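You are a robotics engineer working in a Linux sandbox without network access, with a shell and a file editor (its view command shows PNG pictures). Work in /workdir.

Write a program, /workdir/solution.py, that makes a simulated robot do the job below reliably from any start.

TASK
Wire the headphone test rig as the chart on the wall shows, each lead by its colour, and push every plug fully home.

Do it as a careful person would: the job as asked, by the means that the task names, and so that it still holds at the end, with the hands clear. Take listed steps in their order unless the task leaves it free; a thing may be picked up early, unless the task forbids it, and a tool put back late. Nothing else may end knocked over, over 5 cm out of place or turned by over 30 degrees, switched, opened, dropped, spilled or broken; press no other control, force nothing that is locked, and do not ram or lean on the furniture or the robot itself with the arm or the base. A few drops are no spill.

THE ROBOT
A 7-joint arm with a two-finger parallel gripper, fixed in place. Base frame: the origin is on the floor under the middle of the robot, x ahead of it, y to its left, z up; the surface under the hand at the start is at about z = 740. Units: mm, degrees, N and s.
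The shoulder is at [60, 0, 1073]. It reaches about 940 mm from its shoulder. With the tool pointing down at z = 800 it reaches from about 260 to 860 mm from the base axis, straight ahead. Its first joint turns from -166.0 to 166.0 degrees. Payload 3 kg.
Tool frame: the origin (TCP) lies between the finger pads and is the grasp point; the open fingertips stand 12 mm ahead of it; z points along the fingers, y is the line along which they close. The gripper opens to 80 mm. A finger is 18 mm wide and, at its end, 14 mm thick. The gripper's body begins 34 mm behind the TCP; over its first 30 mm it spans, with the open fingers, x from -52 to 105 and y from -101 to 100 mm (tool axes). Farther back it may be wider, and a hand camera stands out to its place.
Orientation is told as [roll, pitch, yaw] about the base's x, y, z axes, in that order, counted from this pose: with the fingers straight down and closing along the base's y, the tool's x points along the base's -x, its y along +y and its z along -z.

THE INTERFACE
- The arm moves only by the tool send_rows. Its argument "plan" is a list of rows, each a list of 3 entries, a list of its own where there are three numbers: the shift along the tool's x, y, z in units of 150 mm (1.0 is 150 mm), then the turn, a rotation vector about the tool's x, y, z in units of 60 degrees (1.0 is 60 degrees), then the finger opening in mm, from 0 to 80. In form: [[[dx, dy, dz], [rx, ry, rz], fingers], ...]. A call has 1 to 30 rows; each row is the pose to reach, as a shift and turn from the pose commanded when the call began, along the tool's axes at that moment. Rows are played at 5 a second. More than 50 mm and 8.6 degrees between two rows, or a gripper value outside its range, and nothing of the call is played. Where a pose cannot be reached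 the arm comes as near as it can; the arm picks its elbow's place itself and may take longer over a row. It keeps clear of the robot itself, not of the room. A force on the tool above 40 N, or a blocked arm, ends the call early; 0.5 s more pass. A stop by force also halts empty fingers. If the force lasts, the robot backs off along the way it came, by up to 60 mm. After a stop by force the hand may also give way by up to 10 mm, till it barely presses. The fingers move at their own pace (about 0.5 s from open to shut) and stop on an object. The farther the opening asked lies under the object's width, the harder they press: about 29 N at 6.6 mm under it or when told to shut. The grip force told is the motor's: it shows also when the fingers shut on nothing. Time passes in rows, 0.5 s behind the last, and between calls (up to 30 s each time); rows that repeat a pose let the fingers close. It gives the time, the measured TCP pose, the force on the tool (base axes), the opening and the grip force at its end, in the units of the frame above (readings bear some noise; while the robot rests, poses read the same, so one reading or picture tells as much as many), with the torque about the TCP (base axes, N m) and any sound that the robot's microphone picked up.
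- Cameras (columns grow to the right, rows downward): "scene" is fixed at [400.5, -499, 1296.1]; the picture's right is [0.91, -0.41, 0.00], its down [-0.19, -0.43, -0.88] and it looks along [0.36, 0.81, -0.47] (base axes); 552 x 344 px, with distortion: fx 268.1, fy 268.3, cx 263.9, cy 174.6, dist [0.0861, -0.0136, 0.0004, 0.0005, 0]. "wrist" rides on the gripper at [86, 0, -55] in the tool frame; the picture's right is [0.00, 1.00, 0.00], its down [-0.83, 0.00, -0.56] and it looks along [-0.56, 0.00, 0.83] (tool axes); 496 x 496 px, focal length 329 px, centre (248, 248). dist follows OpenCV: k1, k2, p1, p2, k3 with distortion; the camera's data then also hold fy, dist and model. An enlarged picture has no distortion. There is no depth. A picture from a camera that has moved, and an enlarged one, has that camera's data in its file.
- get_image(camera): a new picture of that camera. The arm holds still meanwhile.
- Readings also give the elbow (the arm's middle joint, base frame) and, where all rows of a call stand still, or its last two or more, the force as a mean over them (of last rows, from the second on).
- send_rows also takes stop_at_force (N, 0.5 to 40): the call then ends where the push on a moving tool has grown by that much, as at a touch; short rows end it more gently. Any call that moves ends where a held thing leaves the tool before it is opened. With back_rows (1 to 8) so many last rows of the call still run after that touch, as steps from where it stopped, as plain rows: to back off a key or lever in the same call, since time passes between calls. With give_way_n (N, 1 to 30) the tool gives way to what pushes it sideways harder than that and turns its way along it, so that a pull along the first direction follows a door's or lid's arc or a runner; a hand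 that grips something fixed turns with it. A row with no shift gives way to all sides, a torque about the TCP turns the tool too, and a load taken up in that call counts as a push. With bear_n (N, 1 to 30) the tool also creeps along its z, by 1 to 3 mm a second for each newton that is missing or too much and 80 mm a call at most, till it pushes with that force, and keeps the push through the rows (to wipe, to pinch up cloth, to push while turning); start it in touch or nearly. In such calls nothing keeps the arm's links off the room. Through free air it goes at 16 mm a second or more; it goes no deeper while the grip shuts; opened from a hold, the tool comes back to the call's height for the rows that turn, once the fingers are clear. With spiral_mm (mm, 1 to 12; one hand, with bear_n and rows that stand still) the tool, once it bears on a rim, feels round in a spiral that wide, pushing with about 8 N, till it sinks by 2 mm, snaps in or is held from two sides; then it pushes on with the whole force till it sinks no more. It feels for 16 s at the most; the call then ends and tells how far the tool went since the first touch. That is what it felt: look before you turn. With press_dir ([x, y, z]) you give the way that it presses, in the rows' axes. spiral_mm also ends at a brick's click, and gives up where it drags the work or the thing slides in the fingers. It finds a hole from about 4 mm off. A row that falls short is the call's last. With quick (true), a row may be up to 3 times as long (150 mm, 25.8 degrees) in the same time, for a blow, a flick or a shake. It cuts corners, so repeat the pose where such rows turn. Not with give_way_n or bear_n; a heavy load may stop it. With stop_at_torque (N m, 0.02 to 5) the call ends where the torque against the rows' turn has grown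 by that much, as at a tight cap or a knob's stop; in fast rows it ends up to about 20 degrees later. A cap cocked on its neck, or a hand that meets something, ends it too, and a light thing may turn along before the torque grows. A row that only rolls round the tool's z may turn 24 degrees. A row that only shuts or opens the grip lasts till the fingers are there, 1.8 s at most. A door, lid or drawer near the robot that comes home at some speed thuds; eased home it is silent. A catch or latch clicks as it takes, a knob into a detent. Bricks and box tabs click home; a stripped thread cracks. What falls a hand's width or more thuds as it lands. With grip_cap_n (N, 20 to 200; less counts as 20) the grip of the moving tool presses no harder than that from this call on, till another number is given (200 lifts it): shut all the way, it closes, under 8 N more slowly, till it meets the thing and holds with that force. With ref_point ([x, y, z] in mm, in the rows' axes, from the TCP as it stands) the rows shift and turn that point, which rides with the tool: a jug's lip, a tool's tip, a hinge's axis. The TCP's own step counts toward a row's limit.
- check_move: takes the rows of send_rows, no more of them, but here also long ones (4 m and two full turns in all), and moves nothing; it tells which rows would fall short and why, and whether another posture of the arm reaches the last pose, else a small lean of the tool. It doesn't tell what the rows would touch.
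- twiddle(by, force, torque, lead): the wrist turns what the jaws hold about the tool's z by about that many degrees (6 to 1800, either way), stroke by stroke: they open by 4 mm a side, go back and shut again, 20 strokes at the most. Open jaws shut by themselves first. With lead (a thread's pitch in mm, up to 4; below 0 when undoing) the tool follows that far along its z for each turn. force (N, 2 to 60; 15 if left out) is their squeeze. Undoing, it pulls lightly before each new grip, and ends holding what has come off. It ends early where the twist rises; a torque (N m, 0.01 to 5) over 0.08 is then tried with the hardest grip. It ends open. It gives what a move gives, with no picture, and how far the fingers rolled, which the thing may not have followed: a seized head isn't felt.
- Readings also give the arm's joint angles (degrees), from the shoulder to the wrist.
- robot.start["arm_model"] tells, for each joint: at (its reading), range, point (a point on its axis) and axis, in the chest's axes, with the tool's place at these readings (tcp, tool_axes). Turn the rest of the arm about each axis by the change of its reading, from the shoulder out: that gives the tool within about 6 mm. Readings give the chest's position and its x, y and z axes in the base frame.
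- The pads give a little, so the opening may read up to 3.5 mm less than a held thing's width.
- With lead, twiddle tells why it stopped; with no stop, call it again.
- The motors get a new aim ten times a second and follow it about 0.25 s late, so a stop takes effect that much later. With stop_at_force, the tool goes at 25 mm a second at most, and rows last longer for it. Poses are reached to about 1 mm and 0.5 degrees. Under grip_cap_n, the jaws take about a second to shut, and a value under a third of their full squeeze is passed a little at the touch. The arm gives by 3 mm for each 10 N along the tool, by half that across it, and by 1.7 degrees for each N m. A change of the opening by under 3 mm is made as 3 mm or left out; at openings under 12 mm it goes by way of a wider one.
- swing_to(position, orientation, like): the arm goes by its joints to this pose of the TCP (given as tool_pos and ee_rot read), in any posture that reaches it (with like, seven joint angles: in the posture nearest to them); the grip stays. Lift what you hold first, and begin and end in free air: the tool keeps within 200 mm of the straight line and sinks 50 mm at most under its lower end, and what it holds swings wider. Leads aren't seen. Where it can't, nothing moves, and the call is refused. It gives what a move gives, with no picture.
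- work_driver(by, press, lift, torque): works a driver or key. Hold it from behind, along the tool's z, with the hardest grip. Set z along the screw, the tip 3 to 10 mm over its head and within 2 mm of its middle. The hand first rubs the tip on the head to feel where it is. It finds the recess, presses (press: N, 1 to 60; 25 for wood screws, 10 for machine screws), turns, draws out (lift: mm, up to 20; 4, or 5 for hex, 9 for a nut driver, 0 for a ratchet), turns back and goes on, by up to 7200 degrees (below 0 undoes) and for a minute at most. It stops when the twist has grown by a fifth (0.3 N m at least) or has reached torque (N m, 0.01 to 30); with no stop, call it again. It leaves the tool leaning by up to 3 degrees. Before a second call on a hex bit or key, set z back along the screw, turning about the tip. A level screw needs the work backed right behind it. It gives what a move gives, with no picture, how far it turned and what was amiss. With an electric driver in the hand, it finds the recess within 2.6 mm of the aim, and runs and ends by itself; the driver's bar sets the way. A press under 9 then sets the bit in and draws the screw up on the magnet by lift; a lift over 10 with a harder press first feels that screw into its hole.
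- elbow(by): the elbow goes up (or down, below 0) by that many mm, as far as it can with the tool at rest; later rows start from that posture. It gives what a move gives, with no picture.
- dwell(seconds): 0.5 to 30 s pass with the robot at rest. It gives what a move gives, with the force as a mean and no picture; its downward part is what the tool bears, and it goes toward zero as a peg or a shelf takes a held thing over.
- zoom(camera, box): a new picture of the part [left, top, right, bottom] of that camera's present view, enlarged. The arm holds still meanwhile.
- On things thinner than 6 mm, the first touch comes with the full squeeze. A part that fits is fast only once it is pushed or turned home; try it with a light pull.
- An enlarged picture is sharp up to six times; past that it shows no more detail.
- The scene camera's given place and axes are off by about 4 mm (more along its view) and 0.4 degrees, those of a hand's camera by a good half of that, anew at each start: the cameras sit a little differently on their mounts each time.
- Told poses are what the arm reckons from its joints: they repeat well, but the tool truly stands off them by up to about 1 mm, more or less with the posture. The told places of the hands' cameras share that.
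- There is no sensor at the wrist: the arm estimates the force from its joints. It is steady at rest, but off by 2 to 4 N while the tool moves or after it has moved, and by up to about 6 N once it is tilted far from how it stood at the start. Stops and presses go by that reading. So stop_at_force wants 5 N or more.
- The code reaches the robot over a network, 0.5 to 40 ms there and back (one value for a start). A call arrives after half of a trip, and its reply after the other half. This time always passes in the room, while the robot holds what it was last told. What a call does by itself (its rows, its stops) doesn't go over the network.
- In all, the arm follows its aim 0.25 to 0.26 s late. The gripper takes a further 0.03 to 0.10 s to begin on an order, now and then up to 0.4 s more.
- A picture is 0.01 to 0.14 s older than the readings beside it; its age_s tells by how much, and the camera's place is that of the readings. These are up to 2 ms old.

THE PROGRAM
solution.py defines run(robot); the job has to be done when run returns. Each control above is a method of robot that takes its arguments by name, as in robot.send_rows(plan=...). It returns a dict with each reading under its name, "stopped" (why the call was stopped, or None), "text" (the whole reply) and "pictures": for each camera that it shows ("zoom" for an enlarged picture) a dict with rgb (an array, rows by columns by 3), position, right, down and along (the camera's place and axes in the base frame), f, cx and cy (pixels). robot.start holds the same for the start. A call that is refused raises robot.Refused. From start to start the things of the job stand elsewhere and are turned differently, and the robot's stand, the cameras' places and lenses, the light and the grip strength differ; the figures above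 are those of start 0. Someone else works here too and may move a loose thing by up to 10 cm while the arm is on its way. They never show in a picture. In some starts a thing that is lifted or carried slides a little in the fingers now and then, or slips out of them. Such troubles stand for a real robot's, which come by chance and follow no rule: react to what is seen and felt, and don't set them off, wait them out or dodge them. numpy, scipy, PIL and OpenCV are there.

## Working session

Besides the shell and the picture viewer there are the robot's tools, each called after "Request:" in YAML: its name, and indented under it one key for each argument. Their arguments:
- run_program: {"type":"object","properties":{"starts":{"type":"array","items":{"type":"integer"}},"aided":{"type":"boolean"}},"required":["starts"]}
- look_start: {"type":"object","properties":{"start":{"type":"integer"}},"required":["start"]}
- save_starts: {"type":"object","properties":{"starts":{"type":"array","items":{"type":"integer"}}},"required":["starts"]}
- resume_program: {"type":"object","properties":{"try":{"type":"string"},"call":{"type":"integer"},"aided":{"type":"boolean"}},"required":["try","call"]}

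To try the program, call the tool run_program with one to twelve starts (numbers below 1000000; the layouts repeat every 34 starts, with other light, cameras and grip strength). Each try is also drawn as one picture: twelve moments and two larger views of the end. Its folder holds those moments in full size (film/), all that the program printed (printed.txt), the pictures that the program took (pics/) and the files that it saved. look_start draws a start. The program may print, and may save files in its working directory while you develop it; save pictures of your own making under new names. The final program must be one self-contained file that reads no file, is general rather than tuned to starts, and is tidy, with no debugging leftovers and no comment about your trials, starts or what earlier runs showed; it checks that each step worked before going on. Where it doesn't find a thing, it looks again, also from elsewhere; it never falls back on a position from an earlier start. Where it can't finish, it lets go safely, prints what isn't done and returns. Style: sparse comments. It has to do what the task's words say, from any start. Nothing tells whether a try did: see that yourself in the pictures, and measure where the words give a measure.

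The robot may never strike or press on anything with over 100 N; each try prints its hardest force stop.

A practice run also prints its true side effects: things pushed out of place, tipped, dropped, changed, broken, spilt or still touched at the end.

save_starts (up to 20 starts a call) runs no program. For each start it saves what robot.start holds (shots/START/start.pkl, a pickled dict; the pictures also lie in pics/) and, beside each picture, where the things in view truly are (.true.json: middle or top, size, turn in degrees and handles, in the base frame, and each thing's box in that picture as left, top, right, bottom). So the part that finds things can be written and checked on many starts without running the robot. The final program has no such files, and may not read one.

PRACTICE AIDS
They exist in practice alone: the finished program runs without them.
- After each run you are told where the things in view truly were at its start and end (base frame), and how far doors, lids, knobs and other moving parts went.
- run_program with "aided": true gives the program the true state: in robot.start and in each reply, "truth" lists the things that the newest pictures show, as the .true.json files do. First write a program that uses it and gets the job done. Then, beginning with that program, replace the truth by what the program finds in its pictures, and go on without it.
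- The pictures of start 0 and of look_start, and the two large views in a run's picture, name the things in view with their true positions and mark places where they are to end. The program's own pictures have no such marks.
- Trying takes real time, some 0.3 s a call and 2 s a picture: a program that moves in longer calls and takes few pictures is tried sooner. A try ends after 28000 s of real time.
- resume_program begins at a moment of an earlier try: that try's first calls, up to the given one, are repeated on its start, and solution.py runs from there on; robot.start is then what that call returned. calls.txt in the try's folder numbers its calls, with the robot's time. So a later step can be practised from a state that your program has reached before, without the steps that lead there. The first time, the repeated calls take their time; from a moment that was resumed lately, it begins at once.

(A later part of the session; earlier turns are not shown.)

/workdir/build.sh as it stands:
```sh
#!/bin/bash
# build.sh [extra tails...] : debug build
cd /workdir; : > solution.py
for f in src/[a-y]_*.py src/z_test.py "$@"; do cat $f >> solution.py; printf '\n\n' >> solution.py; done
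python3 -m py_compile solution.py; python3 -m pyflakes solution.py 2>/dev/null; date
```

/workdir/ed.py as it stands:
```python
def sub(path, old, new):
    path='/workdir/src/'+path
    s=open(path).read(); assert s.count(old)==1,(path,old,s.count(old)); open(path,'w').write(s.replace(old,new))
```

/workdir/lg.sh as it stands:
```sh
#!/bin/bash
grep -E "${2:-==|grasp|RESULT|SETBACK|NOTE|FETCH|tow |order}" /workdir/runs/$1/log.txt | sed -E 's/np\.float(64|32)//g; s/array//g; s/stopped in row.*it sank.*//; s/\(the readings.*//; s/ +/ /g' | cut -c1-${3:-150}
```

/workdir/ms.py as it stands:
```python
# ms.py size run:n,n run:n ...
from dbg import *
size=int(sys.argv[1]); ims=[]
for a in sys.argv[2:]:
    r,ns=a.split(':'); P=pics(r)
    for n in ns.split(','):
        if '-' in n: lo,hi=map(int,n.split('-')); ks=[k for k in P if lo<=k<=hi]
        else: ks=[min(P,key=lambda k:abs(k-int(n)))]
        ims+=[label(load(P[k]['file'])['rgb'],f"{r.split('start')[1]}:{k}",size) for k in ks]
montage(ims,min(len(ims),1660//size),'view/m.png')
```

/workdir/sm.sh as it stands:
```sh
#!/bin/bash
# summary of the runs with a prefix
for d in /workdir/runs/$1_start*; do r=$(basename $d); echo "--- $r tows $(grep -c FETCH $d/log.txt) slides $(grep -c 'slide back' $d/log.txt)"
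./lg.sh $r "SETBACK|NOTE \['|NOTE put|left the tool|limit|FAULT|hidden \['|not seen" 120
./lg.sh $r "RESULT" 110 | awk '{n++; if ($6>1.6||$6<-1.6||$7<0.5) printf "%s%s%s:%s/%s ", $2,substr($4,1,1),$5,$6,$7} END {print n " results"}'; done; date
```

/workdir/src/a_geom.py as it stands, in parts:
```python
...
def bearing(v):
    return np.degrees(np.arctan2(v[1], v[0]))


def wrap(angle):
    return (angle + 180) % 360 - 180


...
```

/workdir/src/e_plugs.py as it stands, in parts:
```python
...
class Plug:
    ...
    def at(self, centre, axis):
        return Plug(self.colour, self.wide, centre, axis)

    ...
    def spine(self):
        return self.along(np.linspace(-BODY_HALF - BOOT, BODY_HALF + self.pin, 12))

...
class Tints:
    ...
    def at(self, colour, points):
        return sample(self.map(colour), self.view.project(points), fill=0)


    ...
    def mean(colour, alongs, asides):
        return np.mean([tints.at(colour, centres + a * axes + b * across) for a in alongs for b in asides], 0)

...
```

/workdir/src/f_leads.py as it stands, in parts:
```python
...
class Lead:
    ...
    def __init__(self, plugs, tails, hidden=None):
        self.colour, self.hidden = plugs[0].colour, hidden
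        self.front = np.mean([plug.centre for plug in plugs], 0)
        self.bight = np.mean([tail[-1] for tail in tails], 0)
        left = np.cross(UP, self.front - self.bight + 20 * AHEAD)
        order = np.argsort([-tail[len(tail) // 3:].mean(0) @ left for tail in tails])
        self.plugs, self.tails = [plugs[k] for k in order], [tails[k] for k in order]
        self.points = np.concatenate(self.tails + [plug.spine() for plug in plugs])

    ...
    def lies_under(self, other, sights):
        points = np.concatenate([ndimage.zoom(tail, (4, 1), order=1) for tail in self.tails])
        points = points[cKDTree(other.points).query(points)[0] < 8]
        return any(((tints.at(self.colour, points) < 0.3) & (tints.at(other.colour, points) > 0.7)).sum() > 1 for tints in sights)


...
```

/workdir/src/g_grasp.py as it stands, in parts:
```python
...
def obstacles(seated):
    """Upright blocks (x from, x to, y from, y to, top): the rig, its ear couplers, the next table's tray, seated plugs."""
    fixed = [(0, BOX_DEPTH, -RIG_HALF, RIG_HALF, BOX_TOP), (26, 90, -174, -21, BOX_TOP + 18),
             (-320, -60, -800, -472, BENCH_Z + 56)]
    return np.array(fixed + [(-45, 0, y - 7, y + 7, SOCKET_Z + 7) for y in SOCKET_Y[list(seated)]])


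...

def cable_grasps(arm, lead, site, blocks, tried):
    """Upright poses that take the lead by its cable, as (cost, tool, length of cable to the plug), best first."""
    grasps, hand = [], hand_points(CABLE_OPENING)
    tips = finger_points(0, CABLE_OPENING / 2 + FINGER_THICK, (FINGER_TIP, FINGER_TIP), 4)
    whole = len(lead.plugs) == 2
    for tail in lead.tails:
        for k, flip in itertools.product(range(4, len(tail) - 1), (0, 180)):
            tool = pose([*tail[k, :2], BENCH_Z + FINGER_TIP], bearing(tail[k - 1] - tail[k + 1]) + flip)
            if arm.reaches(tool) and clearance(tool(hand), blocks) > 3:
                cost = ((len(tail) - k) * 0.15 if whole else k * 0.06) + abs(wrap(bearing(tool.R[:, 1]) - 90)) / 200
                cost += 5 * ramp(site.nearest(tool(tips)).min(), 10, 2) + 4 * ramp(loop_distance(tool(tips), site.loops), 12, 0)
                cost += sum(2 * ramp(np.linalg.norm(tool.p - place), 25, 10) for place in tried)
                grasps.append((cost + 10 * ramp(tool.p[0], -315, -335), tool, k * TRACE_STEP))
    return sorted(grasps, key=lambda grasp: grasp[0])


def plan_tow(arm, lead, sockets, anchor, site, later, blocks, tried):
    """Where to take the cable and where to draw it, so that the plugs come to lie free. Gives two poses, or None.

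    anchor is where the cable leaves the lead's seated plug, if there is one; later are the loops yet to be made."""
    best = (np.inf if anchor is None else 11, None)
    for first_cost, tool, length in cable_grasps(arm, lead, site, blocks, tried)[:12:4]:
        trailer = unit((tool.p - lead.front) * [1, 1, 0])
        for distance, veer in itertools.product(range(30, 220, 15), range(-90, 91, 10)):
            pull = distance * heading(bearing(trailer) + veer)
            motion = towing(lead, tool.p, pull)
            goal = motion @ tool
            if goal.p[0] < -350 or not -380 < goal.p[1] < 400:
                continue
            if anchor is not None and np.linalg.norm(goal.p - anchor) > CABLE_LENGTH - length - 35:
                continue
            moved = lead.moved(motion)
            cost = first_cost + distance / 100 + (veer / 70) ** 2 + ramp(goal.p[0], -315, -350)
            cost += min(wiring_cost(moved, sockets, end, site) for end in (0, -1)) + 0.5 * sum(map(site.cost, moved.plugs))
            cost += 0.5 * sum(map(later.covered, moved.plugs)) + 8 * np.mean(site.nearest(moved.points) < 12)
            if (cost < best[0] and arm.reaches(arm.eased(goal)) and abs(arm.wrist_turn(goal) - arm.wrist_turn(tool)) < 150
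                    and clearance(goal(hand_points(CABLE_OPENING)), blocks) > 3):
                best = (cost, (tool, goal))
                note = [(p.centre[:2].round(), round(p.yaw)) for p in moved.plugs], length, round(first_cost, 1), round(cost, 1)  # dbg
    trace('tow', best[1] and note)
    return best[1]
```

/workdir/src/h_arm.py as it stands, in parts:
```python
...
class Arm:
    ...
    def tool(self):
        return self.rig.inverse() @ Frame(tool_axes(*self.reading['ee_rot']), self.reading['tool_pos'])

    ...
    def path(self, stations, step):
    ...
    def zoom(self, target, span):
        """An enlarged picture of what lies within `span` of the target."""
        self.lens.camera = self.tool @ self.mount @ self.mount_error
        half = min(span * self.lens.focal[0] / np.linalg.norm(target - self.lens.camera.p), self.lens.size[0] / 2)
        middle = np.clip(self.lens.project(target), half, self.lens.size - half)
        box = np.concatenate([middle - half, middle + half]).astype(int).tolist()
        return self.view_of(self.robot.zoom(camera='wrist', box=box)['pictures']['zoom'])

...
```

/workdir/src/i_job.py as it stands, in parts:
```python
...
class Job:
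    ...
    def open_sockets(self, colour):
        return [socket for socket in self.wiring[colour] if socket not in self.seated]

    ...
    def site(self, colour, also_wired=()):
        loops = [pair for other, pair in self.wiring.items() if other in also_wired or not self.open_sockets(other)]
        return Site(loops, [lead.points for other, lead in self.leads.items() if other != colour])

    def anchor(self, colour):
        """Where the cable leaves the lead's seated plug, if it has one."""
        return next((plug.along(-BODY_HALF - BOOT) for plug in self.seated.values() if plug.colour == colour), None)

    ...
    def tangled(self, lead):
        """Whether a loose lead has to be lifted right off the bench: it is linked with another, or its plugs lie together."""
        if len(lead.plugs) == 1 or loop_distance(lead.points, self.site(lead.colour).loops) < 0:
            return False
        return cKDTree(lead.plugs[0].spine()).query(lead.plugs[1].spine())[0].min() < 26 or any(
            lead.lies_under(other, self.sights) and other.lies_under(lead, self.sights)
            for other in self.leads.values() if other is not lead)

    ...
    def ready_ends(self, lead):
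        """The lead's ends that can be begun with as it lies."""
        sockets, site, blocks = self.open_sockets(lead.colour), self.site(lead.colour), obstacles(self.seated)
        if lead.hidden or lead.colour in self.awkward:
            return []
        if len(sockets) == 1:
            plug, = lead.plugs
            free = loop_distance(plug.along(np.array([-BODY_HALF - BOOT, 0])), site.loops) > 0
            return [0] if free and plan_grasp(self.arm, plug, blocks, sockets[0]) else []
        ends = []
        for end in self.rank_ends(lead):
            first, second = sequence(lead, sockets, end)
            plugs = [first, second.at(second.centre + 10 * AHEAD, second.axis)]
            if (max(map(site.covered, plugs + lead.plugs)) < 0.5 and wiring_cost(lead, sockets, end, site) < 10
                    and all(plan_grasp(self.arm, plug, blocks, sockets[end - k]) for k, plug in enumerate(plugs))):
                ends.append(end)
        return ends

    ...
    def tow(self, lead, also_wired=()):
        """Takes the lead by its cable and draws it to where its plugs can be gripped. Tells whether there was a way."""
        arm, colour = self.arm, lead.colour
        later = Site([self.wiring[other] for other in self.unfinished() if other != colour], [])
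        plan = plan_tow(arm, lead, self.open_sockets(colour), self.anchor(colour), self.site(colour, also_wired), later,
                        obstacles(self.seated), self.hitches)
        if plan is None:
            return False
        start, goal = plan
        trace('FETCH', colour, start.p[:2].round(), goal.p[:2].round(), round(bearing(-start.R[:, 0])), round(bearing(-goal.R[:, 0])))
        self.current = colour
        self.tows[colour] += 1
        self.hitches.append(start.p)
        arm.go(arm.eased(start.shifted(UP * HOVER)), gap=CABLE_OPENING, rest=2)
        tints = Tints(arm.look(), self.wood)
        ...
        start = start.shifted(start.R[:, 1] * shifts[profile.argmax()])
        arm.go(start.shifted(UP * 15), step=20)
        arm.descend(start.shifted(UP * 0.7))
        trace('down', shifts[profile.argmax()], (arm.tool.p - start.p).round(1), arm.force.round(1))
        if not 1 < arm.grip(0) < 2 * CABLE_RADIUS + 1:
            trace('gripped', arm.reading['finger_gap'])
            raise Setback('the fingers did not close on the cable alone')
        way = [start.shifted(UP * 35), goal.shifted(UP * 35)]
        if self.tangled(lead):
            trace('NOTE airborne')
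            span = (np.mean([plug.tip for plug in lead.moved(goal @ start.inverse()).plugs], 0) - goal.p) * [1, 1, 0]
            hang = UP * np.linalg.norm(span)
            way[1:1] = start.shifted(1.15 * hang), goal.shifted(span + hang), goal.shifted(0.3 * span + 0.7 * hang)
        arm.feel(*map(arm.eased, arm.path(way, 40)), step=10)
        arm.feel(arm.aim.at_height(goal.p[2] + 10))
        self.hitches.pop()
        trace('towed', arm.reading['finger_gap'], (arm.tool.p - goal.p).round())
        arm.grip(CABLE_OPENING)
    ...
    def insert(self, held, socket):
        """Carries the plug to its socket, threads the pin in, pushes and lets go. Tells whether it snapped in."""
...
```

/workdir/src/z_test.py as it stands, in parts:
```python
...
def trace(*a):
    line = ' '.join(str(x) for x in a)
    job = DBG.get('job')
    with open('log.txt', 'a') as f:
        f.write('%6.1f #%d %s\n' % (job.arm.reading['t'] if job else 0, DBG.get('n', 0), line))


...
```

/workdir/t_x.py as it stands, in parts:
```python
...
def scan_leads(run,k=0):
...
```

```bash
cd /workdir && cat > t_x2.py <<'E'
from t_x import *
seen=set(); out=[]
def under(a,b,sights):
    points = np.concatenate([ndimage.zoom(tail, (4, 1), order=1) for tail in a.tails])
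    points = points[cKDTree(b.points).query(points)[0] < 8]
    if len(points)<2: return -9
    return max(np.sort(t.at(b.colour, points) - t.at(a.colour, points))[-2] for t in sights)
cache={}
for run in [os.path.basename(r) for r in sorted(glob.glob('runs/01[2-8]_start*'))]:
    st=int(run.split('start')[1])%34
    if (st in seen and st not in(4,6,9,20)) or run.startswith('016') or run.startswith('013'): continue
    seen.add(st)
    sights,leads=scan_leads(run)
    for a,b in itertools.combinations(leads.values(),2):
        if cKDTree(b.points[:,:2]).query(a.points[:,:2])[0].min()<3.5:
            out.append(f'{st}:{a.colour[0]}{under(a,b,sights):.2f},{b.colour[0]}{under(b,a,sights):.2f}')
print(' '.join(out))
E
time python3 t_x2.py
```

```text
2:w0.00,y1.00 2:b0.02,o0.00 23:g0.00,o1.00 4:b0.64,y0.98 15:b0.00,o1.00 21:b0.84,y0.00 21:g1.00,o0.00 22:w0.00,r1.00 3:b0.96,y0.00 13:w0.00,y1.00 14:g0.00,o1.00 6:b0.88,o1.00 9:w0.00,r1.00 9:g1.00,o0.99 17:b1.00,o1.00 18:w-9.00,r1.00 20:w0.77,y1.00 0:g1.00,o0.00 5:w-9.00,r0.78 5:b0.00,o0.99 8:w0.99,y0.00 8:b0.00,o1.00 6:b0.92,o1.00 9:w0.00,r1.00 9:g1.00,o0.92 20:w0.82,y1.00 4:b0.68,y0.94 6:b0.88,o1.00 9:w0.00,r1.00 9:g1.00,o0.95
real	1m50.178s
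user	1m59.444s
sys	0m1.199s
```

```bash
cd /workdir && cat > /tmp/e.py <<'E'
import sys; sys.path.insert(0,'/workdir')
from ed import sub
sub('f_leads.py', """        order = np.argsort([-tail[len(tail) // 3:].mean(0) @ left for tail in tails])
        self.plugs, self.tails = [plugs[k] for k in order], [tails[k] for k in order]
""", """        order = np.argsort([-tail[len(tail) // 2:].mean(0) @ left for tail in tails])
        self.plugs, self.tails = [plugs[k] for k in order], [tails[k] for k in order]
        self.crossed = (self.plugs[0].centre - self.plugs[-1].centre) @ left < 0
""")
sub('f_leads.py', """        return any(((tints.at(self.colour, points) < 0.3) & (tints.at(other.colour, points) > 0.7)).sum() > 1 for tints in sights)
""", """        return any((tints.at(other.colour, points) - tints.at(self.colour, points) > 0.45).sum() > 1 for tints in sights)
""")
sub('i_job.py', """        return cKDTree(lead.plugs[0].spine()).query(lead.plugs[1].spine())[0].min() < 26 or any(
""", """        return lead.crossed or cKDTree(lead.plugs[0].spine()).query(lead.plugs[1].spine())[0].min() < 26 or any(
""")
sub('i_job.py', """        if lead.hidden or lead.colour in self.awkward:
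            return []
""", """        if lead.hidden or lead.colour in self.awkward or (self.tows[lead.colour] < 2 and self.tangled(lead)):
            return []
""")
sub('i_job.py', """        plan = plan_tow(arm, lead, self.open_sockets(colour), self.anchor(colour), self.site(colour, also_wired), later,
                        obstacles(self.seated), self.hitches)
""", """        site, blocks, tangled = self.site(colour, also_wired), obstacles(self.seated), self.tangled(lead)
        hitches = cable_grasps(arm, lead, site, blocks, self.hitches, tangled)
        plan = plan_tow(arm, lead, hitches, self.open_sockets(colour), self.anchor(colour), site, later, blocks)
""")
sub('i_job.py', """        if self.tangled(lead):
            trace('NOTE airborne')""", """        if tangled:
            trace('NOTE airborne')""")
sub('g_grasp.py', "def cable_grasps(arm, lead, site, blocks, tried):", "def cable_grasps(arm, lead, site, blocks, tried, to_hang):")
sub('g_grasp.py', """                cost = ((len(tail) - k) * 0.15 if whole else k * 0.06) + abs(wrap(bearing(tool.R[:, 1]) - 90)) / 200
""", """                cost = (len(tail) - k) * (0.4 if to_hang else 0.15) if whole else k * 0.06
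                cost += abs(wrap(bearing(tool.R[:, 1]) - 90)) / 200
""")
sub('g_grasp.py', "def plan_tow(arm, lead, sockets, anchor, site, later, blocks, tried):", "def plan_tow(arm, lead, hitches, sockets, anchor, site, later, blocks):")
sub('g_grasp.py', "in cable_grasps(arm, lead, site, blocks, tried)[:12:4]:", "in hitches[:12:4]:")
E
python3 /tmp/e.py && ./build.sh
```

```text
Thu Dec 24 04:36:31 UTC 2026
```

Request:
run_program:
  starts: [38,40,43,54,51,36,35,41,44,45]
  aided: true

```text
start 38: the program ran to its end; ended at 764 s after 431 calls; force stops 0; side effects: none; picture: runs/019_start38/film.png
truly, at the start (base frame, mm): white lead middle [422.0, 334.0, 743.0]; white plug middle [499.0, 399.0, 746.0], turned -65.0 degrees; white plug middle [522.0, 352.0, 746.0], turned -65.0 degrees; red lead middle [321.0, 317.0, 743.0]; red plug middle [356.0, 412.0, 746.0], turned -34.0 degrees; red plug middle [398.0, 383.0, 746.0], turned -37.0 degrees; blue lead middle [610.0, 184.0, 744.0]; blue plug middle [698.0, 249.0, 747.0], turned -67.0 degrees; blue plug middle [716.0, 201.0, 747.0], turned -65.0 degrees; yellow lead middle [564.0, 200.0, 744.0]; yellow plug middle [565.0, 309.0, 747.0], turned -15.0 degrees; yellow plug middle [616.0, 297.0, 747.0], turned -15.0 degrees; green lead middle [783.0, -83.0, 743.0]; green plug middle [819.0, 12.0, 746.0], turned -36.0 degrees; green plug middle [861.0, -18.0, 746.0], turned -36.0 degrees; orange lead middle [641.0, 53.0, 743.0]
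truly, at the end (base frame, mm): white lead middle [470.0, 406.0, 767.0]; white plug middle [576.0, 433.0, 785.0], turned -45.0 degrees; red lead middle [500.0, 376.0, 769.0]; red plug middle [526.0, 482.0, 785.0], turned -45.0 degrees; red plug middle [605.0, 403.0, 785.0], turned -45.0 degrees; blue lead middle [608.0, 269.0, 766.0]; blue plug middle [641.0, 379.0, 785.0], turned -45.0 degrees; blue plug middle [720.0, 300.0, 785.0], turned -45.0 degrees; yellow lead middle [639.0, 238.0, 765.0]; yellow plug middle [670.0, 349.0, 785.0], turned -45.0 degrees; yellow plug middle [750.0, 270.0, 785.0], turned -45.0 degrees; green lead middle [761.0, 133.0, 789.0]; green plug middle [853.0, 155.0, 785.0], turned -45.0 degrees; green plug middle [774.0, 235.0, 785.0], turned 135.0 degrees; orange lead middle [778.0, 98.0, 766.0]; orange plug middle [803.0, 205.0, 785.0], turned -45.0 degrees
seated 12

start 40: the program ran to its end; ended at 806 s after 451 calls; force stops 1, the hardest at 40 N; side effects: none; picture: runs/019_start40/film.png
truly, at the start (base frame, mm): white lead middle [323.0, 310.0, 743.0]; white plug middle [356.0, 406.0, 746.0], turned -34.0 degrees; white plug middle [399.0, 377.0, 746.0], turned -34.0 degrees; red lead middle [213.0, 483.0, 743.0]; blue lead middle [453.0, 142.0, 744.0]; blue plug middle [523.0, 228.0, 747.0], turned -53.0 degrees; blue plug middle [550.0, 186.0, 747.0], turned -50.0 degrees; yellow lead middle [449.0, 239.0, 743.0]; yellow plug middle [483.0, 343.0, 747.0], turned -32.0 degrees; yellow plug middle [527.0, 315.0, 747.0], turned -32.0 degrees; green lead middle [636.0, -44.0, 743.0]; green plug middle [673.0, 51.0, 746.0], turned -36.0 degrees; green plug middle [715.0, 20.0, 746.0], turned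 -36.0 degrees; orange lead middle [482.0, 90.0, 744.0]; orange plug middle [574.0, 132.0, 746.0], turned -79.0 degrees; orange plug middle [582.0, 85.0, 746.0], turned -81.0 degrees
truly, at the end (base frame, mm): white lead middle [363.0, 442.0, 766.0]; white plug middle [470.0, 468.0, 785.0], turned -45.0 degrees; red lead middle [393.0, 412.0, 768.0]; red plug middle [420.0, 518.0, 785.0], turned -45.0 degrees; red plug middle [499.0, 438.0, 785.0], turned -45.0 degrees; blue lead middle [519.0, 315.0, 771.0]; blue plug middle [535.0, 414.0, 785.0], turned -45.0 degrees; blue plug middle [614.0, 335.0, 785.0], turned -45.0 degrees; yellow lead middle [532.0, 273.0, 767.0]; yellow plug middle [564.0, 385.0, 785.0], turned -45.0 degrees; yellow plug middle [643.0, 305.0, 785.0], turned -45.0 degrees; green lead middle [641.0, 165.0, 766.0]; green plug middle [668.0, 270.0, 785.0], turned -45.0 degrees; green plug middle [747.0, 191.0, 785.0], turned -45.0 degrees; orange lead middle [671.0, 135.0, 768.0]; orange plug middle [776.0, 161.0, 785.0], turned 136.0 degrees
seated 12

start 43: the program ran to its end; ended at 780 s after 454 calls; force stops 0; side effects: none; picture: runs/019_start43/film.png
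truly, at the start (base frame, mm): white lead middle [327.0, 216.0, 743.0]; white plug middle [326.0, 317.0, 746.0], turned -14.0 degrees; white plug middle [377.0, 304.0, 746.0], turned -15.0 degrees; red lead middle [327.0, 323.0, 743.0]; red plug middle [374.0, 412.0, 746.0], turned -42.0 degrees; red plug middle [412.0, 377.0, 746.0], turned -42.0 degrees; blue lead middle [460.0, 101.0, 743.0]; blue plug middle [515.0, 195.0, 747.0], turned -45.0 degrees; blue plug middle [552.0, 158.0, 747.0], turned -45.0 degrees; yellow lead middle [412.0, 208.0, 743.0]; yellow plug middle [473.0, 298.0, 747.0], turned -48.0 degrees; yellow plug middle [508.0, 260.0, 747.0], turned -48.0 degrees; green lead middle [596.0, -12.0, 744.0]; green plug middle [690.0, 32.0, 746.0], turned -75.0 degrees; green plug middle [694.0, -20.0, 746.0], turned -81.0 degrees; orange lead middle [579.0, 30.0, 744.0]
truly, at the end (base frame, mm): white lead middle [363.0, 372.0, 765.0]; white plug middle [470.0, 397.0, 785.0], turned -45.0 degrees; red lead middle [392.0, 343.0, 767.0]; red plug middle [420.0, 447.0, 785.0], turned -45.0 degrees; red plug middle [499.0, 368.0, 785.0], turned -45.0 degrees; blue lead middle [503.0, 233.0, 765.0]; blue plug middle [535.0, 344.0, 785.0], turned -45.0 degrees; blue plug middle [614.0, 264.0, 785.0], turned -45.0 degrees; yellow lead middle [533.0, 202.0, 767.0]; yellow plug middle [564.0, 314.0, 785.0], turned -45.0 degrees; yellow plug middle [643.0, 235.0, 785.0], turned -45.0 degrees; green lead middle [640.0, 94.0, 766.0]; green plug middle [668.0, 199.0, 785.0], turned -45.0 degrees; green plug middle [747.0, 120.0, 785.0], turned -45.0 degrees; orange lead middle [669.0, 66.0, 766.0]; orange plug middle [697.0, 170.0, 785.0], turned -45.0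 degrees
seated 12

start 54: the program ran to its end; ended at 1049 s after 549 calls; force stops 0; side effects: none; picture: runs/019_start54/film.png
truly, at the start (base frame, mm): white lead middle [360.0, 302.0, 745.0]; white plug middle [412.0, 396.0, 746.0], turned -44.0 degrees; white plug middle [437.0, 354.0, 746.0], turned -36.0 degrees; red lead middle [294.0, 434.0, 743.0]; blue lead middle [522.0, 106.0, 743.0]; blue plug middle [562.0, 207.0, 747.0], turned -36.0 degrees; blue plug middle [605.0, 176.0, 747.0], turned -36.0 degrees; yellow lead middle [428.0, 270.0, 744.0]; yellow plug middle [515.0, 336.0, 747.0], turned -63.0 degrees; yellow plug middle [536.0, 288.0, 747.0], turned -67.0 degrees; green lead middle [729.0, -79.0, 743.0]; green plug middle [760.0, 18.0, 746.0], turned -33.0 degrees; green plug middle [803.0, -10.0, 746.0], turned -33.0 degrees; orange lead middle [694.0, -1.0, 743.0]; orange plug middle [710.0, 99.0, 746.0], turned -24.0 degrees; orange plug middle [757.0, 78.0, 746.0], turned -24.0 degrees
truly, at the end (base frame, mm): white lead middle [404.0, 404.0, 764.0]; white plug middle [505.0, 433.0, 785.0], turned -45.0 degrees; red lead middle [430.0, 377.0, 764.0]; red plug middle [455.0, 482.0, 785.0], turned -45.0 degrees; red plug middle [535.0, 403.0, 785.0], turned -45.0 degrees; blue lead middle [538.0, 268.0, 765.0]; blue plug middle [570.0, 379.0, 785.0], turned -45.0 degrees; blue plug middle [649.0, 300.0, 785.0], turned -45.0 degrees; yellow lead middle [567.0, 238.0, 767.0]; yellow plug middle [600.0, 349.0, 785.0], turned -45.0 degrees; yellow plug middle [679.0, 270.0, 785.0], turned -45.0 degrees; green lead middle [670.0, 137.0, 768.0]; green plug middle [703.0, 235.0, 785.0], turned -45.0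 degrees; green plug middle [782.0, 156.0, 785.0], turned -45.0 degrees; orange lead middle [706.0, 100.0, 764.0]; orange plug middle [733.0, 205.0, 785.0], turned -45.0 degrees
seated 12

start 51: the program ran to its end; ended at 646 s after 390 calls; force stops 0; side effects: none; picture: runs/019_start51/film.png
truly, at the start (base frame, mm): white lead middle [314.0, 222.0, 743.0]; white plug middle [368.0, 308.0, 746.0], turned -47.0 degrees; white plug middle [403.0, 270.0, 746.0], turned -47.0 degrees; red lead middle [277.0, 397.0, 743.0]; red plug middle [358.0, 457.0, 746.0], turned -69.0 degrees; red plug middle [377.0, 408.0, 746.0], turned -69.0 degrees; blue lead middle [569.0, 88.0, 746.0]; blue plug middle [632.0, 174.0, 747.0], turned -46.0 degrees; blue plug middle [668.0, 137.0, 747.0], turned -46.0 degrees; yellow lead middle [443.0, 128.0, 743.0]; yellow plug middle [466.0, 234.0, 747.0], turned -26.0 degrees; yellow plug middle [512.0, 212.0, 747.0], turned -26.0 degrees; green lead middle [630.0, -145.0, 743.0]; green plug middle [687.0, -61.0, 746.0], turned -49.0 degrees; green plug middle [721.0, -100.0, 746.0], turned -49.0 degrees; orange lead middle [518.0, 29.0, 743.0]
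truly, at the end (base frame, mm): white lead middle [398.0, 336.0, 768.0]; white plug middle [426.0, 441.0, 785.0], turned -45.0 degrees; white plug middle [505.0, 362.0, 785.0], turned -45.0 degrees; red lead middle [428.0, 306.0, 769.0]; red plug middle [455.0, 412.0, 785.0], turned -45.0 degrees; red plug middle [534.0, 332.0, 785.0], turned -45.0 degrees; blue lead middle [535.0, 200.0, 767.0]; blue plug middle [570.0, 308.0, 785.0], turned -45.0 degrees; blue plug middle [649.0, 229.0, 785.0], turned -45.0 degrees; yellow lead middle [567.0, 167.0, 769.0]; yellow plug middle [600.0, 279.0, 785.0], turned -45.0 degrees; yellow plug middle [679.0, 199.0, 785.0], turned -45.0 degrees; green lead middle [675.0, 58.0, 769.0]; green plug middle [703.0, 164.0, 785.0], turned -45.0 degrees; green plug middle [782.0, 85.0, 785.0], turned -45.0 degrees; orange lead middle [706.0, 28.0, 767.0]
seated 12

start 36: the program ran to its end; ended at 627 s after 389 calls; force stops 0; side effects: none; picture: runs/019_start36/film.png
truly, at the start (base frame, mm): white lead middle [334.0, 324.0, 744.0]; white plug middle [343.0, 426.0, 746.0], turned -18.0 degrees; white plug middle [393.0, 406.0, 746.0], turned -25.0 degrees; red lead middle [237.0, 562.0, 743.0]; red plug middle [301.0, 640.0, 746.0], turned -54.0 degrees; red plug middle [331.0, 598.0, 746.0], turned -54.0 degrees; blue lead middle [543.0, 233.0, 743.0]; blue plug middle [562.0, 341.0, 747.0], turned -24.0 degrees; blue plug middle [610.0, 319.0, 747.0], turned -24.0 degrees; yellow lead middle [382.0, 326.0, 743.0]; yellow plug middle [460.0, 402.0, 747.0], turned -59.0 degrees; yellow plug middle [486.0, 357.0, 747.0], turned -58.0 degrees; green lead middle [661.0, 78.0, 743.0]; green plug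 middle [677.0, 178.0, 746.0], turned -24.0 degrees; green plug middle [724.0, 157.0, 746.0], turned -24.0 degrees; orange lead middle [453.0, 163.0, 743.0]
truly, at the end (base frame, mm): white lead middle [363.0, 513.0, 766.0]; white plug middle [469.0, 539.0, 785.0], turned -45.0 degrees; red lead middle [393.0, 483.0, 768.0]; red plug middle [420.0, 588.0, 785.0], turned -45.0 degrees; red plug middle [499.0, 509.0, 785.0], turned -45.0 degrees; blue lead middle [502.0, 375.0, 764.0]; blue plug middle [535.0, 485.0, 785.0], turned -45.0 degrees; blue plug middle [614.0, 406.0, 785.0], turned -45.0 degrees; yellow lead middle [533.0, 344.0, 766.0]; yellow plug middle [564.0, 455.0, 785.0], turned -45.0 degrees; yellow plug middle [643.0, 376.0, 785.0], turned -45.0 degrees; green lead middle [641.0, 235.0, 766.0]; green plug middle [668.0, 341.0, 785.0], turned -45.0 degrees; green plug middle [747.0, 262.0, 785.0], turned -45.0 degrees; orange lead middle [671.0, 204.0, 769.0]; orange plug middle [697.0, 311.0, 785.0], turned -44.0 degrees
seated 12

start 35: the program ran to its end; ended at 614 s after 390 calls; force stops 1, the hardest at 40 N; side effects: none; picture: runs/019_start35/film.png
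truly, at the start (base frame, mm): white lead middle [312.0, 368.0, 743.0]; white plug middle [355.0, 460.0, 746.0], turned -40.0 degrees; white plug middle [395.0, 427.0, 746.0], turned -40.0 degrees; red lead middle [180.0, 423.0, 743.0]; red plug middle [248.0, 497.0, 746.0], turned -58.0 degrees; red plug middle [276.0, 453.0, 746.0], turned -58.0 degrees; blue lead middle [449.0, 177.0, 743.0]; blue plug middle [517.0, 261.0, 747.0], turned -53.0 degrees; blue plug middle [549.0, 220.0, 747.0], turned -53.0 degrees; yellow lead middle [382.0, 276.0, 743.0]; yellow plug middle [462.0, 350.0, 747.0], turned -61.0 degrees; yellow plug middle [487.0, 304.0, 747.0], turned -61.0 degrees; green lead middle [769.0, -21.0, 743.0]; green plug middle [769.0, 80.0, 746.0], turned -15.0 degrees; green plug middle [819.0, 67.0, 746.0], turned -15.0 degrees; orange lead middle [501.0, 34.0, 743.0]
truly, at the end (base frame, mm): white lead middle [363.0, 442.0, 767.0]; white plug middle [390.0, 547.0, 785.0], turned -45.0 degrees; white plug middle [469.0, 468.0, 785.0], turned -46.0 degrees; red lead middle [393.0, 412.0, 768.0]; red plug middle [420.0, 518.0, 785.0], turned -45.0 degrees; red plug middle [499.0, 438.0, 785.0], turned -45.0 degrees; blue lead middle [503.0, 303.0, 765.0]; blue plug middle [535.0, 414.0, 785.0], turned -45.0 degrees; blue plug middle [614.0, 335.0, 785.0], turned -45.0 degrees; yellow lead middle [531.0, 274.0, 766.0]; yellow plug middle [564.0, 385.0, 785.0], turned -45.0 degrees; yellow plug middle [643.0, 305.0, 785.0], turned -45.0 degrees; green lead middle [641.0, 165.0, 767.0]; green plug middle [668.0, 270.0, 785.0], turned -45.0 degrees; green plug middle [747.0, 191.0, 785.0], turned -45.0 degrees; orange lead middle [671.0, 134.0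, 768.0]
seated 12

start 41: the program ran to its end; ended at 602 s after 369 calls; force stops 0; side effects: none; picture: runs/019_start41/film.png
truly, at the start (base frame, mm): white lead middle [465.0, -34.0, 743.0]; white plug middle [562.0, -5.0, 746.0], turned -88.0 degrees; white plug middle [564.0, -57.0, 746.0], turned -88.0 degrees; red lead middle [553.0, 34.0, 743.0]; red plug middle [644.0, 74.0, 746.0], turned -79.0 degrees; red plug middle [654.0, 23.0, 746.0], turned -79.0 degrees; blue lead middle [528.0, -177.0, 743.0]; blue plug middle [636.0, -164.0, 747.0], turned -97.0 degrees; blue plug middle [629.0, -216.0, 747.0], turned -97.0 degrees; yellow lead middle [544.0, -93.0, 743.0]; yellow plug middle [652.0, -71.0, 747.0], turned -94.0 degrees; yellow plug middle [648.0, -123.0, 747.0], turned -94.0 degrees; green lead middle [517.0, -477.0, 743.0]; green plug middle [610.0, -436.0, 746.0], turned -81.0 degrees; green plug middle [618.0, -488.0, 746.0], turned -81.0 degrees; orange lead middle [575.0, -332.0, 743.0]
truly, at the end (base frame, mm): white lead middle [620.0, 56.0, 764.0]; white plug middle [713.0, 111.0, 785.0], turned -90.0 degrees; white plug middle [713.0, -1.0, 785.0], turned -90.0 degrees; red lead middle [619.0, 18.0, 767.0]; red plug middle [713.0, 69.0, 785.0], turned -90.0 degrees; red plug middle [713.0, -43.0, 785.0], turned -90.0 degrees; blue lead middle [620.0, -140.0, 764.0]; blue plug middle [721.0, -85.0, 785.0], turned -90.0 degrees; blue plug middle [721.0, -197.0, 785.0], turned -90.0 degrees; yellow lead middle [620.0, -184.0, 765.0]; yellow plug middle [721.0, -127.0, 785.0], turned -90.0 degrees; yellow plug middle [721.0, -239.0, 785.0], turned -90.0 degrees; green lead middle [619.0, -336.0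, 767.0]; green plug middle [713.0, -281.0, 785.0], turned -90.0 degrees; green plug middle [713.0, -393.0, 785.0], turned -90.0 degrees; orange lead middle [619.0, -377.0, 767.0]
seated 12

start 44: the program ran to its end; ended at 613 s after 379 calls; force stops 0; side effects: none; picture: runs/019_start44/film.png
truly, at the start (base frame, mm): white lead middle [381.0, 301.0, 743.0]; white plug middle [468.0, 353.0, 746.0], turned -74.0 degrees; white plug middle [483.0, 302.0, 746.0], turned -74.0 degrees; red lead middle [293.0, 330.0, 743.0]; red plug middle [357.0, 409.0, 746.0], turned -54.0 degrees; red plug middle [387.0, 367.0, 746.0], turned -54.0 degrees; blue lead middle [598.0, 150.0, 743.0]; blue plug middle [677.0, 225.0, 747.0], turned -61.0 degrees; blue plug middle [703.0, 179.0, 747.0], turned -61.0 degrees; yellow lead middle [549.0, 246.0, 743.0]; yellow plug middle [608.0, 338.0, 747.0], turned -47.0 degrees; yellow plug middle [644.0, 300.0, 747.0], turned -47.0 degrees; green lead middle [788.0, 28.0, 743.0]; green plug middle [875.0, 80.0, 746.0], turned -74.0 degrees; green plug middle [889.0, 30.0, 746.0], turned -74.0 degrees; orange lead middle [698.0, 68.0, 743.0]
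truly, at the end (base frame, mm): white lead middle [470.0, 406.0, 766.0]; white plug middle [576.0, 433.0, 785.0], turned -45.0 degrees; red lead middle [499.0, 376.0, 768.0]; red plug middle [526.0, 482.0, 785.0], turned -45.0 degrees; red plug middle [605.0, 403.0, 785.0], turned -45.0 degrees; blue lead middle [609.0, 267.0, 766.0]; blue plug middle [641.0, 379.0, 785.0], turned -45.0 degrees; blue plug middle [720.0, 300.0, 785.0], turned -45.0 degrees; yellow lead middle [639.0, 238.0, 764.0]; yellow plug middle [670.0, 349.0, 785.0], turned -45.0 degrees; yellow plug middle [750.0, 270.0, 785.0], turned -45.0 degrees; green lead middle [747.0, 128.0, 768.0]; green plug middle [774.0, 235.0, 785.0], turned -45.0 degrees; green plug middle [853.0, 155.0, 785.0], turned -45.0 degrees; orange lead middle [777.0, 99.0, 766.0]; orange plug middle [803.0, 205.0, 785.0], turned -45.0 degrees
seated 12

start 45: the program ran to its end; ended at 604 s after 374 calls; force stops 0; side effects: none; picture: runs/019_start45/film.png
truly, at the start (base frame, mm): white lead middle [482.0, 401.0, 743.0]; red lead middle [377.0, 568.0, 743.0]; blue lead middle [552.0, 170.0, 743.0]; blue plug middle [646.0, 225.0, 747.0], turned -46.0 degrees; yellow lead middle [580.0, 280.0, 743.0]; green lead middle [729.0, -12.0, 743.0]; green plug middle [769.0, 81.0, 746.0], turned -38.0 degrees; green plug middle [810.0, 49.0, 746.0], turned -38.0 degrees; orange lead middle [636.0, 85.0, 743.0]; orange plug middle [699.0, 164.0, 746.0], turned -54.0 degrees; orange plug middle [730.0, 122.0, 746.0], turned -54.0 degrees
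truly, at the end (base frame, mm): white lead middle [466.0, 477.0, 765.0]; white plug middle [571.0, 499.0, 784.0], turned -46.0 degrees; red lead middle [499.0, 447.0, 768.0]; red plug middle [526.0, 553.0, 785.0], turned -45.0 degrees; red plug middle [605.0, 474.0, 785.0], turned -45.0 degrees; blue lead middle [608.0, 338.0, 767.0]; blue plug middle [641.0, 450.0, 785.0], turned -45.0 degrees; blue plug middle [720.0, 371.0, 785.0], turned -45.0 degrees; yellow lead middle [633.0, 315.0, 766.0]; yellow plug middle [670.0, 420.0, 785.0], turned -45.0 degrees; yellow plug middle [750.0, 341.0, 785.0], turned -45.0 degrees; green lead middle [745.0, 201.0, 768.0]; green plug middle [774.0, 305.0, 785.0], turned -45.0 degrees; green plug middle [853.0, 226.0, 785.0], turned -45.0 degrees; orange lead middle [778.0, 169.0, 766.0]; orange plug middle [803.0, 276.0, 785.0], turned -45.0 degrees
seated 12
```

```bash
cd /workdir && ./sm.sh 019
```

```text
--- 019_start35 tows 5 slides 0
 252.9 #165 NOTE [] stopped in row 1: the force on the tool passed its limit at 40 N 
 428.4 #267 NOTE ['heard: snap'] None
#262y5:5.8/1.0 25 results
--- 019_start36 tows 4 slides 0
 149.0 #94 SETBACK blue the plug sits at the very tips of the fingers
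 149.0 #94 NOTE put down [-65. -90. 758.] [-125. -60. 757.]
 199.1 #124 NOTE ['heard: snap'] None
 470.9 #288 NOTE ['heard: snap'] None
#119b6:8.2/0.92 25 results
--- 019_start38 tows 6 slides 2
 357.6 #211 SETBACK green the hand has no room at the plug
 368.1 #219 SETBACK green the second plug cannot be got at
 368.1 #219 NOTE put down [ -19. -231. 791.] [-234. -231. 757.]
 368.1 #220 NOTE ['heard: pop'] None
 656.2 #356 SETBACK green the cable is not where it was seen
25 results
--- 019_start40 tows 8 slides 1
 428.6 #249 NOTE [] stopped in row 1: the force on the tool passed its limit at 40 N 
 429.3 #249 SETBACK orange the fingers did not close on the cable alone
 524.8 #284 SETBACK orange the pose is out of reach
 668.6 #371 SETBACK blue other leads are in the way of the fingers
 719.7 #398 SETBACK blue the plug sits at the very tips of the fingers
 719.7 #398 NOTE put down [-233. 67. 758.] [-188. 82. 757.]
24 results
--- 019_start41 tows 3 slides 3
 39.4 #24 SETBACK white the plug sits at the very tips of the fingers
 39.4 #24 NOTE put down [-169. 156. 757.] [-169. 186. 756.]
24 results
--- 019_start43 tows 7 slides 1
 48.0 #29 NOTE ['heard: snap'] None
 650.9 #369 SETBACK orange the plug is not where it was seen
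 673.4 #383 SETBACK orange the plug is not where it was seen
 742.4 #421 NOTE ['heard: snap'] None
24 results
--- 019_start44 tows 3 slides 2
 407.7 #253 NOTE ['heard: snap'] None
 433.5 #270 SETBACK blue the plug sits at the very tips of the fingers
 433.5 #270 NOTE put down [-139. 66. 758.] [-139. 66. 757.]
#248b6:6.3/0.95 25 results
--- 019_start45 tows 4 slides 0
 479.3 #289 SETBACK green the cable is not where it was seen
#56w2:9.3/0.88 25 results
--- 019_start51 tows 5 slides 1
24 results
--- 019_start54 tows 10 slides 1
 165.8 #107 NOTE ['heard: snap'] None
 215.6 #139 SETBACK green the hand has no room at the plug
 225.7 #147 SETBACK green the second plug cannot be got at
 225.7 #147 NOTE put down [ -19. -231. 791.] [-234. -231. 757.]
 225.7 #148 NOTE ['heard: pop'] None
 432.0 #262 scan 3 hidden ['white'] missing ['white']
 479.4 #281 scan 3 hidden ['white'] missing ['white']
 568.2 #323 SETBACK white the fingers do not get down beside the plug
 706.8 #384 SETBACK white the plug sits at the very tips of the fingers
 706.8 #384 NOTE put down [-142. 10. 759.] [-217. 10. 758.]
 824.7 #436 SETBACK green the fingers did not close on the plug alone
 894.2 #462 SETBACK green the fingers did not close on the plug alone
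#102o11:4.7/1.0 26 results
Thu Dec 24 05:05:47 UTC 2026
```

```bash
cd /workdir && awk '{n=substr($2,2)+0} n>=33 && n<=75' runs/019_start45/log.txt | grep -v "  found" | sed -E 's/np\.float(64|32)//g; s/array//g; s/ +/ /g' | cut -c1-260; ./lg.sh 019_start45 "RESULT white|RESULT red|seated \[" 200 | tail -18
```

```text
 55.6 #34 fit white [ 0.9 0.4 0. -0. 0. 0.1] [0.83]
 55.6 #34 seated [-13.1 273.4 785. ] yaw -0 tilt 0.0 | err [ 0.1 -1.7 0. ] yaw -0.1 | true z 785.0 tilt -0
 55.6 #34 RESULT white 0 -0.9 0.83 0.41 1.0 0 heard: snap
 60.9 #37 fit white [-0.6 0.2 -0. -1.8 -0. 0.6] [0.92]
 60.9 #37 fit red [-1.7 -0.2 -0. -5.2 -0. -0.4] [1.]
 60.9 #37 fit blue [ 1.6 -0.9 -0. -1.1 -0. 0. ] [0.88]
 60.9 #37 fit yellow [-0.3 0.6 -0. 5.4 -0. 0.1] [0.78]
 60.9 #37 fit yellow [-0.1 0.9 -0. 5.8 -0. 0.2] [0.79]
 60.9 #37 scan 1 hidden [] missing []
 60.9 #37 order [('white', 1)] 0.0 under []
 60.9 #37 == white 2 [(([-46., 176.]), -22)] [0] 3.0
 60.9 #37 overhead [-46.5 176.4 746. ] yaw -22 tilt -0.0 | err [ 0.3 -1.9 -0. ] yaw 0.1 | true z 746.0 tilt -0
 60.9 #37 rough ((2.9), [4, 24, -27, 0, 5], 0)
 65.8 #41 fit white [-2. -0. 0.8 -0.9 0.6 -0.2] [0.98 1. ]
 65.8 #41 stereo [-48.4 177.1 746.8] yaw -23 tilt 0.6 | err [-1.5 -1.2 0.8] yaw -0.8 | true z 746.0 tilt -0
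 65.8 #41 fit white [ 0.4 0.3 0. 0.1 0. -0. ] [1.]
 65.8 #41 grasp ((4.2), [4, 24, -27, 0, 5], (1.4))
 69.7 #44 down [ 0.1 -0.1 -0.7] [-0.2 -0.8 -0.3]
 70.8 #45 gripped 10.8 [ 0.2 -0.1 -0.8] [ 0. -0.8 -0.9]
 76.1 #47 carried 10.8 [-0.6 -0.7 0.6] [41.9, 41.6, 1.0, 114.1, -9.0, -2.8, 6.6]
 76.1 #48 carried [-46. 161.1 785.5] yaw -0 tilt 0.0 | err [-1.9 -0.9 -0.5] yaw 0.9 | true z 786.0 tilt -0
 76.1 #48 fit white [ 3.8 0.2 1.6 -0.4 5.6 -0.6] [0.9]
 76.1 #48 carried fit [-42.1 161.3 787.1] yaw -0 tilt 5.5 | err [ 2. -0.6 1.1] yaw 0.5 | true z 786.0 tilt -0
 76.1 #48 ends 0.90926045
 86.5 #50 spiral [-5. 0.2 4.6] [-1. -1. -0.7] stopped in row 5: it sank and bears again, or is held from two sides; the commanded pose is now the measured one
 88.0 #51 push [ -4.9 161.2 789.4] [-21.2 -1. 3.4] 
 92.5 #56 fit white [-0.3 0.6 0. -0.8 0. 0.1] [0.88]
 92.5 #56 seated [-23.3 161.6 785. ] yaw -1 tilt 0.0 | err [-1.9 -1.8 1.1] yaw 0.1 | true z 783.9 tilt 3
 92.5 #56 RESULT white 2 9.3 0.88 0.87 1.0 9 
 92.5 #56 rough ((0.0), [4, 0, -8, 0, 5], 0)
 96.2 #59 down [ 0.3 -0.4 -1. ] [ 1.1 -0.5 0.1]
 97.3 #60 gripped 10.8 [ 0.2 -0. 0.2] [0.7 0.3 0.1]
 99.7 #61 push [ -2.3 161.5 782.6] [-29.1 0.2 5.4] 
 104.1 #66 fit white [ 4.3 0.3 0. -0.3 0. 0.2] [0.85]
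 104.1 #66 seated [-12.7 161.3 785. ] yaw -0 tilt 0.0 | err [ 6.7 -1.4 1.1] yaw -0.4 | true z 783.9 tilt 2
 104.1 #66 RESULT white 2 -1.3 0.85 0.94 1.0 3 
 109.3 #69 fit red [-0.4 0.3 -0. 4.6 -0. -0.3] [0.91]
 109.3 #69 fit red [ 0.6 0.7 -0. 4.6 -0. -0.3] [0.85]
 112.3 #71 fit blue [ 0.5 -0. -0. -0.5 0. 0.4] [0.79]
 112.3 #71 fit blue [ 0.3 -0.8 -0. -0.9 0. 0. ] [0.82]
 112.3 #71 fit yellow [-1.1 0. -0. -4.1 0. 0.1] [0.81]
 112.3 #71 fit yellow [-2.1 -0.6 -0. -4.2 0. 0.1] [0.75]
 112.3 #71 fit green [ 0.5 -1.5 -0. -3.3 -0. -0.3] [0.72]
 112.3 #71 fit orange [ 0.3 -0.2 -0. 1. 0. 0. ] [0.91]
 112.3 #71 fit orange [-0.7 0.3 -0. 1. 0. -0. ] [0.91]
 115.0 #73 fit blue [-0.1 0.5 -0. -1. -0. 0.2] [0.73]
 115.0 #73 fit blue [ 0.5 1. -0. -1. -0. 0.2] [0.79]
 115.0 #73 fit yellow [-1.5 0.6 0. -5.3 0. 0.3] [0.66]
 115.0 #73 fit yellow [-1.9 -0.1 -0. -4.3 -0. 0.3] [0.67]
 115.0 #73 fit green [-0.6 -0. -0. -2.9 -0. -0.3] [0.85]
 115.0 #73 fit green [ 0.9 -1.1 -0. -3. -0. -0.4] [0.79]
 115.0 #73 fit orange [ 0.2 0.6 -0. 0.9 -0. -0.2] [0.91]
 115.0 #73 fit orange [-0.8 0.9 -0. 0.5 -0. -0.1] [0.9]
 115.0 #73 scan 3 hidden [] missing []
 115.0 #73 order [('orange', 1), ('red', 0), ('blue', 1), ('yellow', 1), ('green', 1)] 2.6 under []
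 115.0 #73 == orange 11 [(([-175., -218.]), -9), (([-151., -166.]), 68)] [-1, 0] 0.0
 115.0 #73 overhead [-174.7 -218. 746. ] yaw -9 tilt -0.0 | err [-1.9 -1.7 -0. ] yaw -0.2 | true z 746.0 tilt -0
 115.0 #73 rough ((1.3), [4, 0, -20, 0, 5], 0)
 537.1 #324 seated [ -12.9 -119. 785. ] yaw 0 tilt -0.0 | err [-0.4 -1. -0. ] yaw 0.1 | true z 785.0 tilt -0
 571.6 #346 seated [ -12.6 -230.9 785. ] yaw 0 tilt -0.0 | err [-0.4 -1.1 -0. ] yaw 0.0 | true z 785.0 tilt -0
 580.0 #349 seated [-13.4 273.1 785. ] yaw 0 tilt 0.0 | err [-0.2 -2. 0. ] yaw 0.3 | true z 785.0 tilt -0
 580.0 #349 RESULT white 0 -0.6 0.74 0.38 1.0 0 heard: snap
 581.5 #351 seated [-13.6 231.3 785. ] yaw 0 tilt 0.0 | err [-0.4 -1.4 0. ] yaw 0.0 | true z 785.0 tilt 1
 581.5 #351 RESULT red 1 -0.4 1.0 0.94 1.0 0 heard: snap
 583.1 #353 seated [-12.5 161.3 785. ] yaw -0 tilt 0.0 | err [ 6.9 -1.4 1.1] yaw 0.5 | true z 783.9 tilt 2
 583.1 #353 RESULT white 2 -1.5 0.85 0.96 1.0 3 heard: snap
 584.4 #355 seated [-13.5 119.2 785. ] yaw 0 tilt -0.0 | err [-0.5 -1.8 -0. ] yaw -0.1 | true z 785.0 tilt -0
 584.4 #355 RESULT red 3 -0.5 1.0 0.92 1.0 0 heard: snap
 585.8 #357 seated [-13. 77. 785.] yaw 0 tilt 0.0 | err [-0.6 -1.6 0. ] yaw 0.0 | true z 785.0 tilt -0
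 587.2 #359 seated [-13.1 35.1 785. ] yaw 0 tilt 0.0 | err [-0.1 -1.7 0. ] yaw 0.3 | true z 785.0 tilt -0
 588.9 #361 seated [-13.3 -34.8 785. ] yaw 0 tilt 0.0 | err [-1.2 -1.6 0.2] yaw -0.1 | true z 784.8 tilt 1
 590.2 #363 seated [-13.2 -76.8 785. ] yaw 0 tilt -0.0 | err [-1.1 -1.2 -0. ] yaw -0.1 | true z 785.0 tilt -0
 591.6 #365 seated [ -13.3 -118.8 785. ] yaw 0 tilt -0.0 | err [-0.8 -0.8 -0. ] yaw 0.1 | true z 785.0 tilt -0
 593.0 #367 seated [ -13.2 -160.9 785. ] yaw 0 tilt 0.0 | err [-0.8 -1.8 0. ] yaw -0.0 | true z 785.0 tilt -0
 594.6 #369 seated [ -12.6 -230.8 785. ] yaw 0 tilt -0.0 | err [-0.4 -1.1 -0. ] yaw 0.1 | true z 785.0 tilt -0
 596.0 #371 seated [ -13.3 -272.6 785. ] yaw 0 tilt 0.0 | err [-1.1 -1.9 0. ] yaw 0.2 | true z 785.0 tilt -0
```

```bash
cd /workdir && python3 ms.py 410 019_start45:48,56,66,353 019_start45:34,351,355,357
```

```text
(no output)
```

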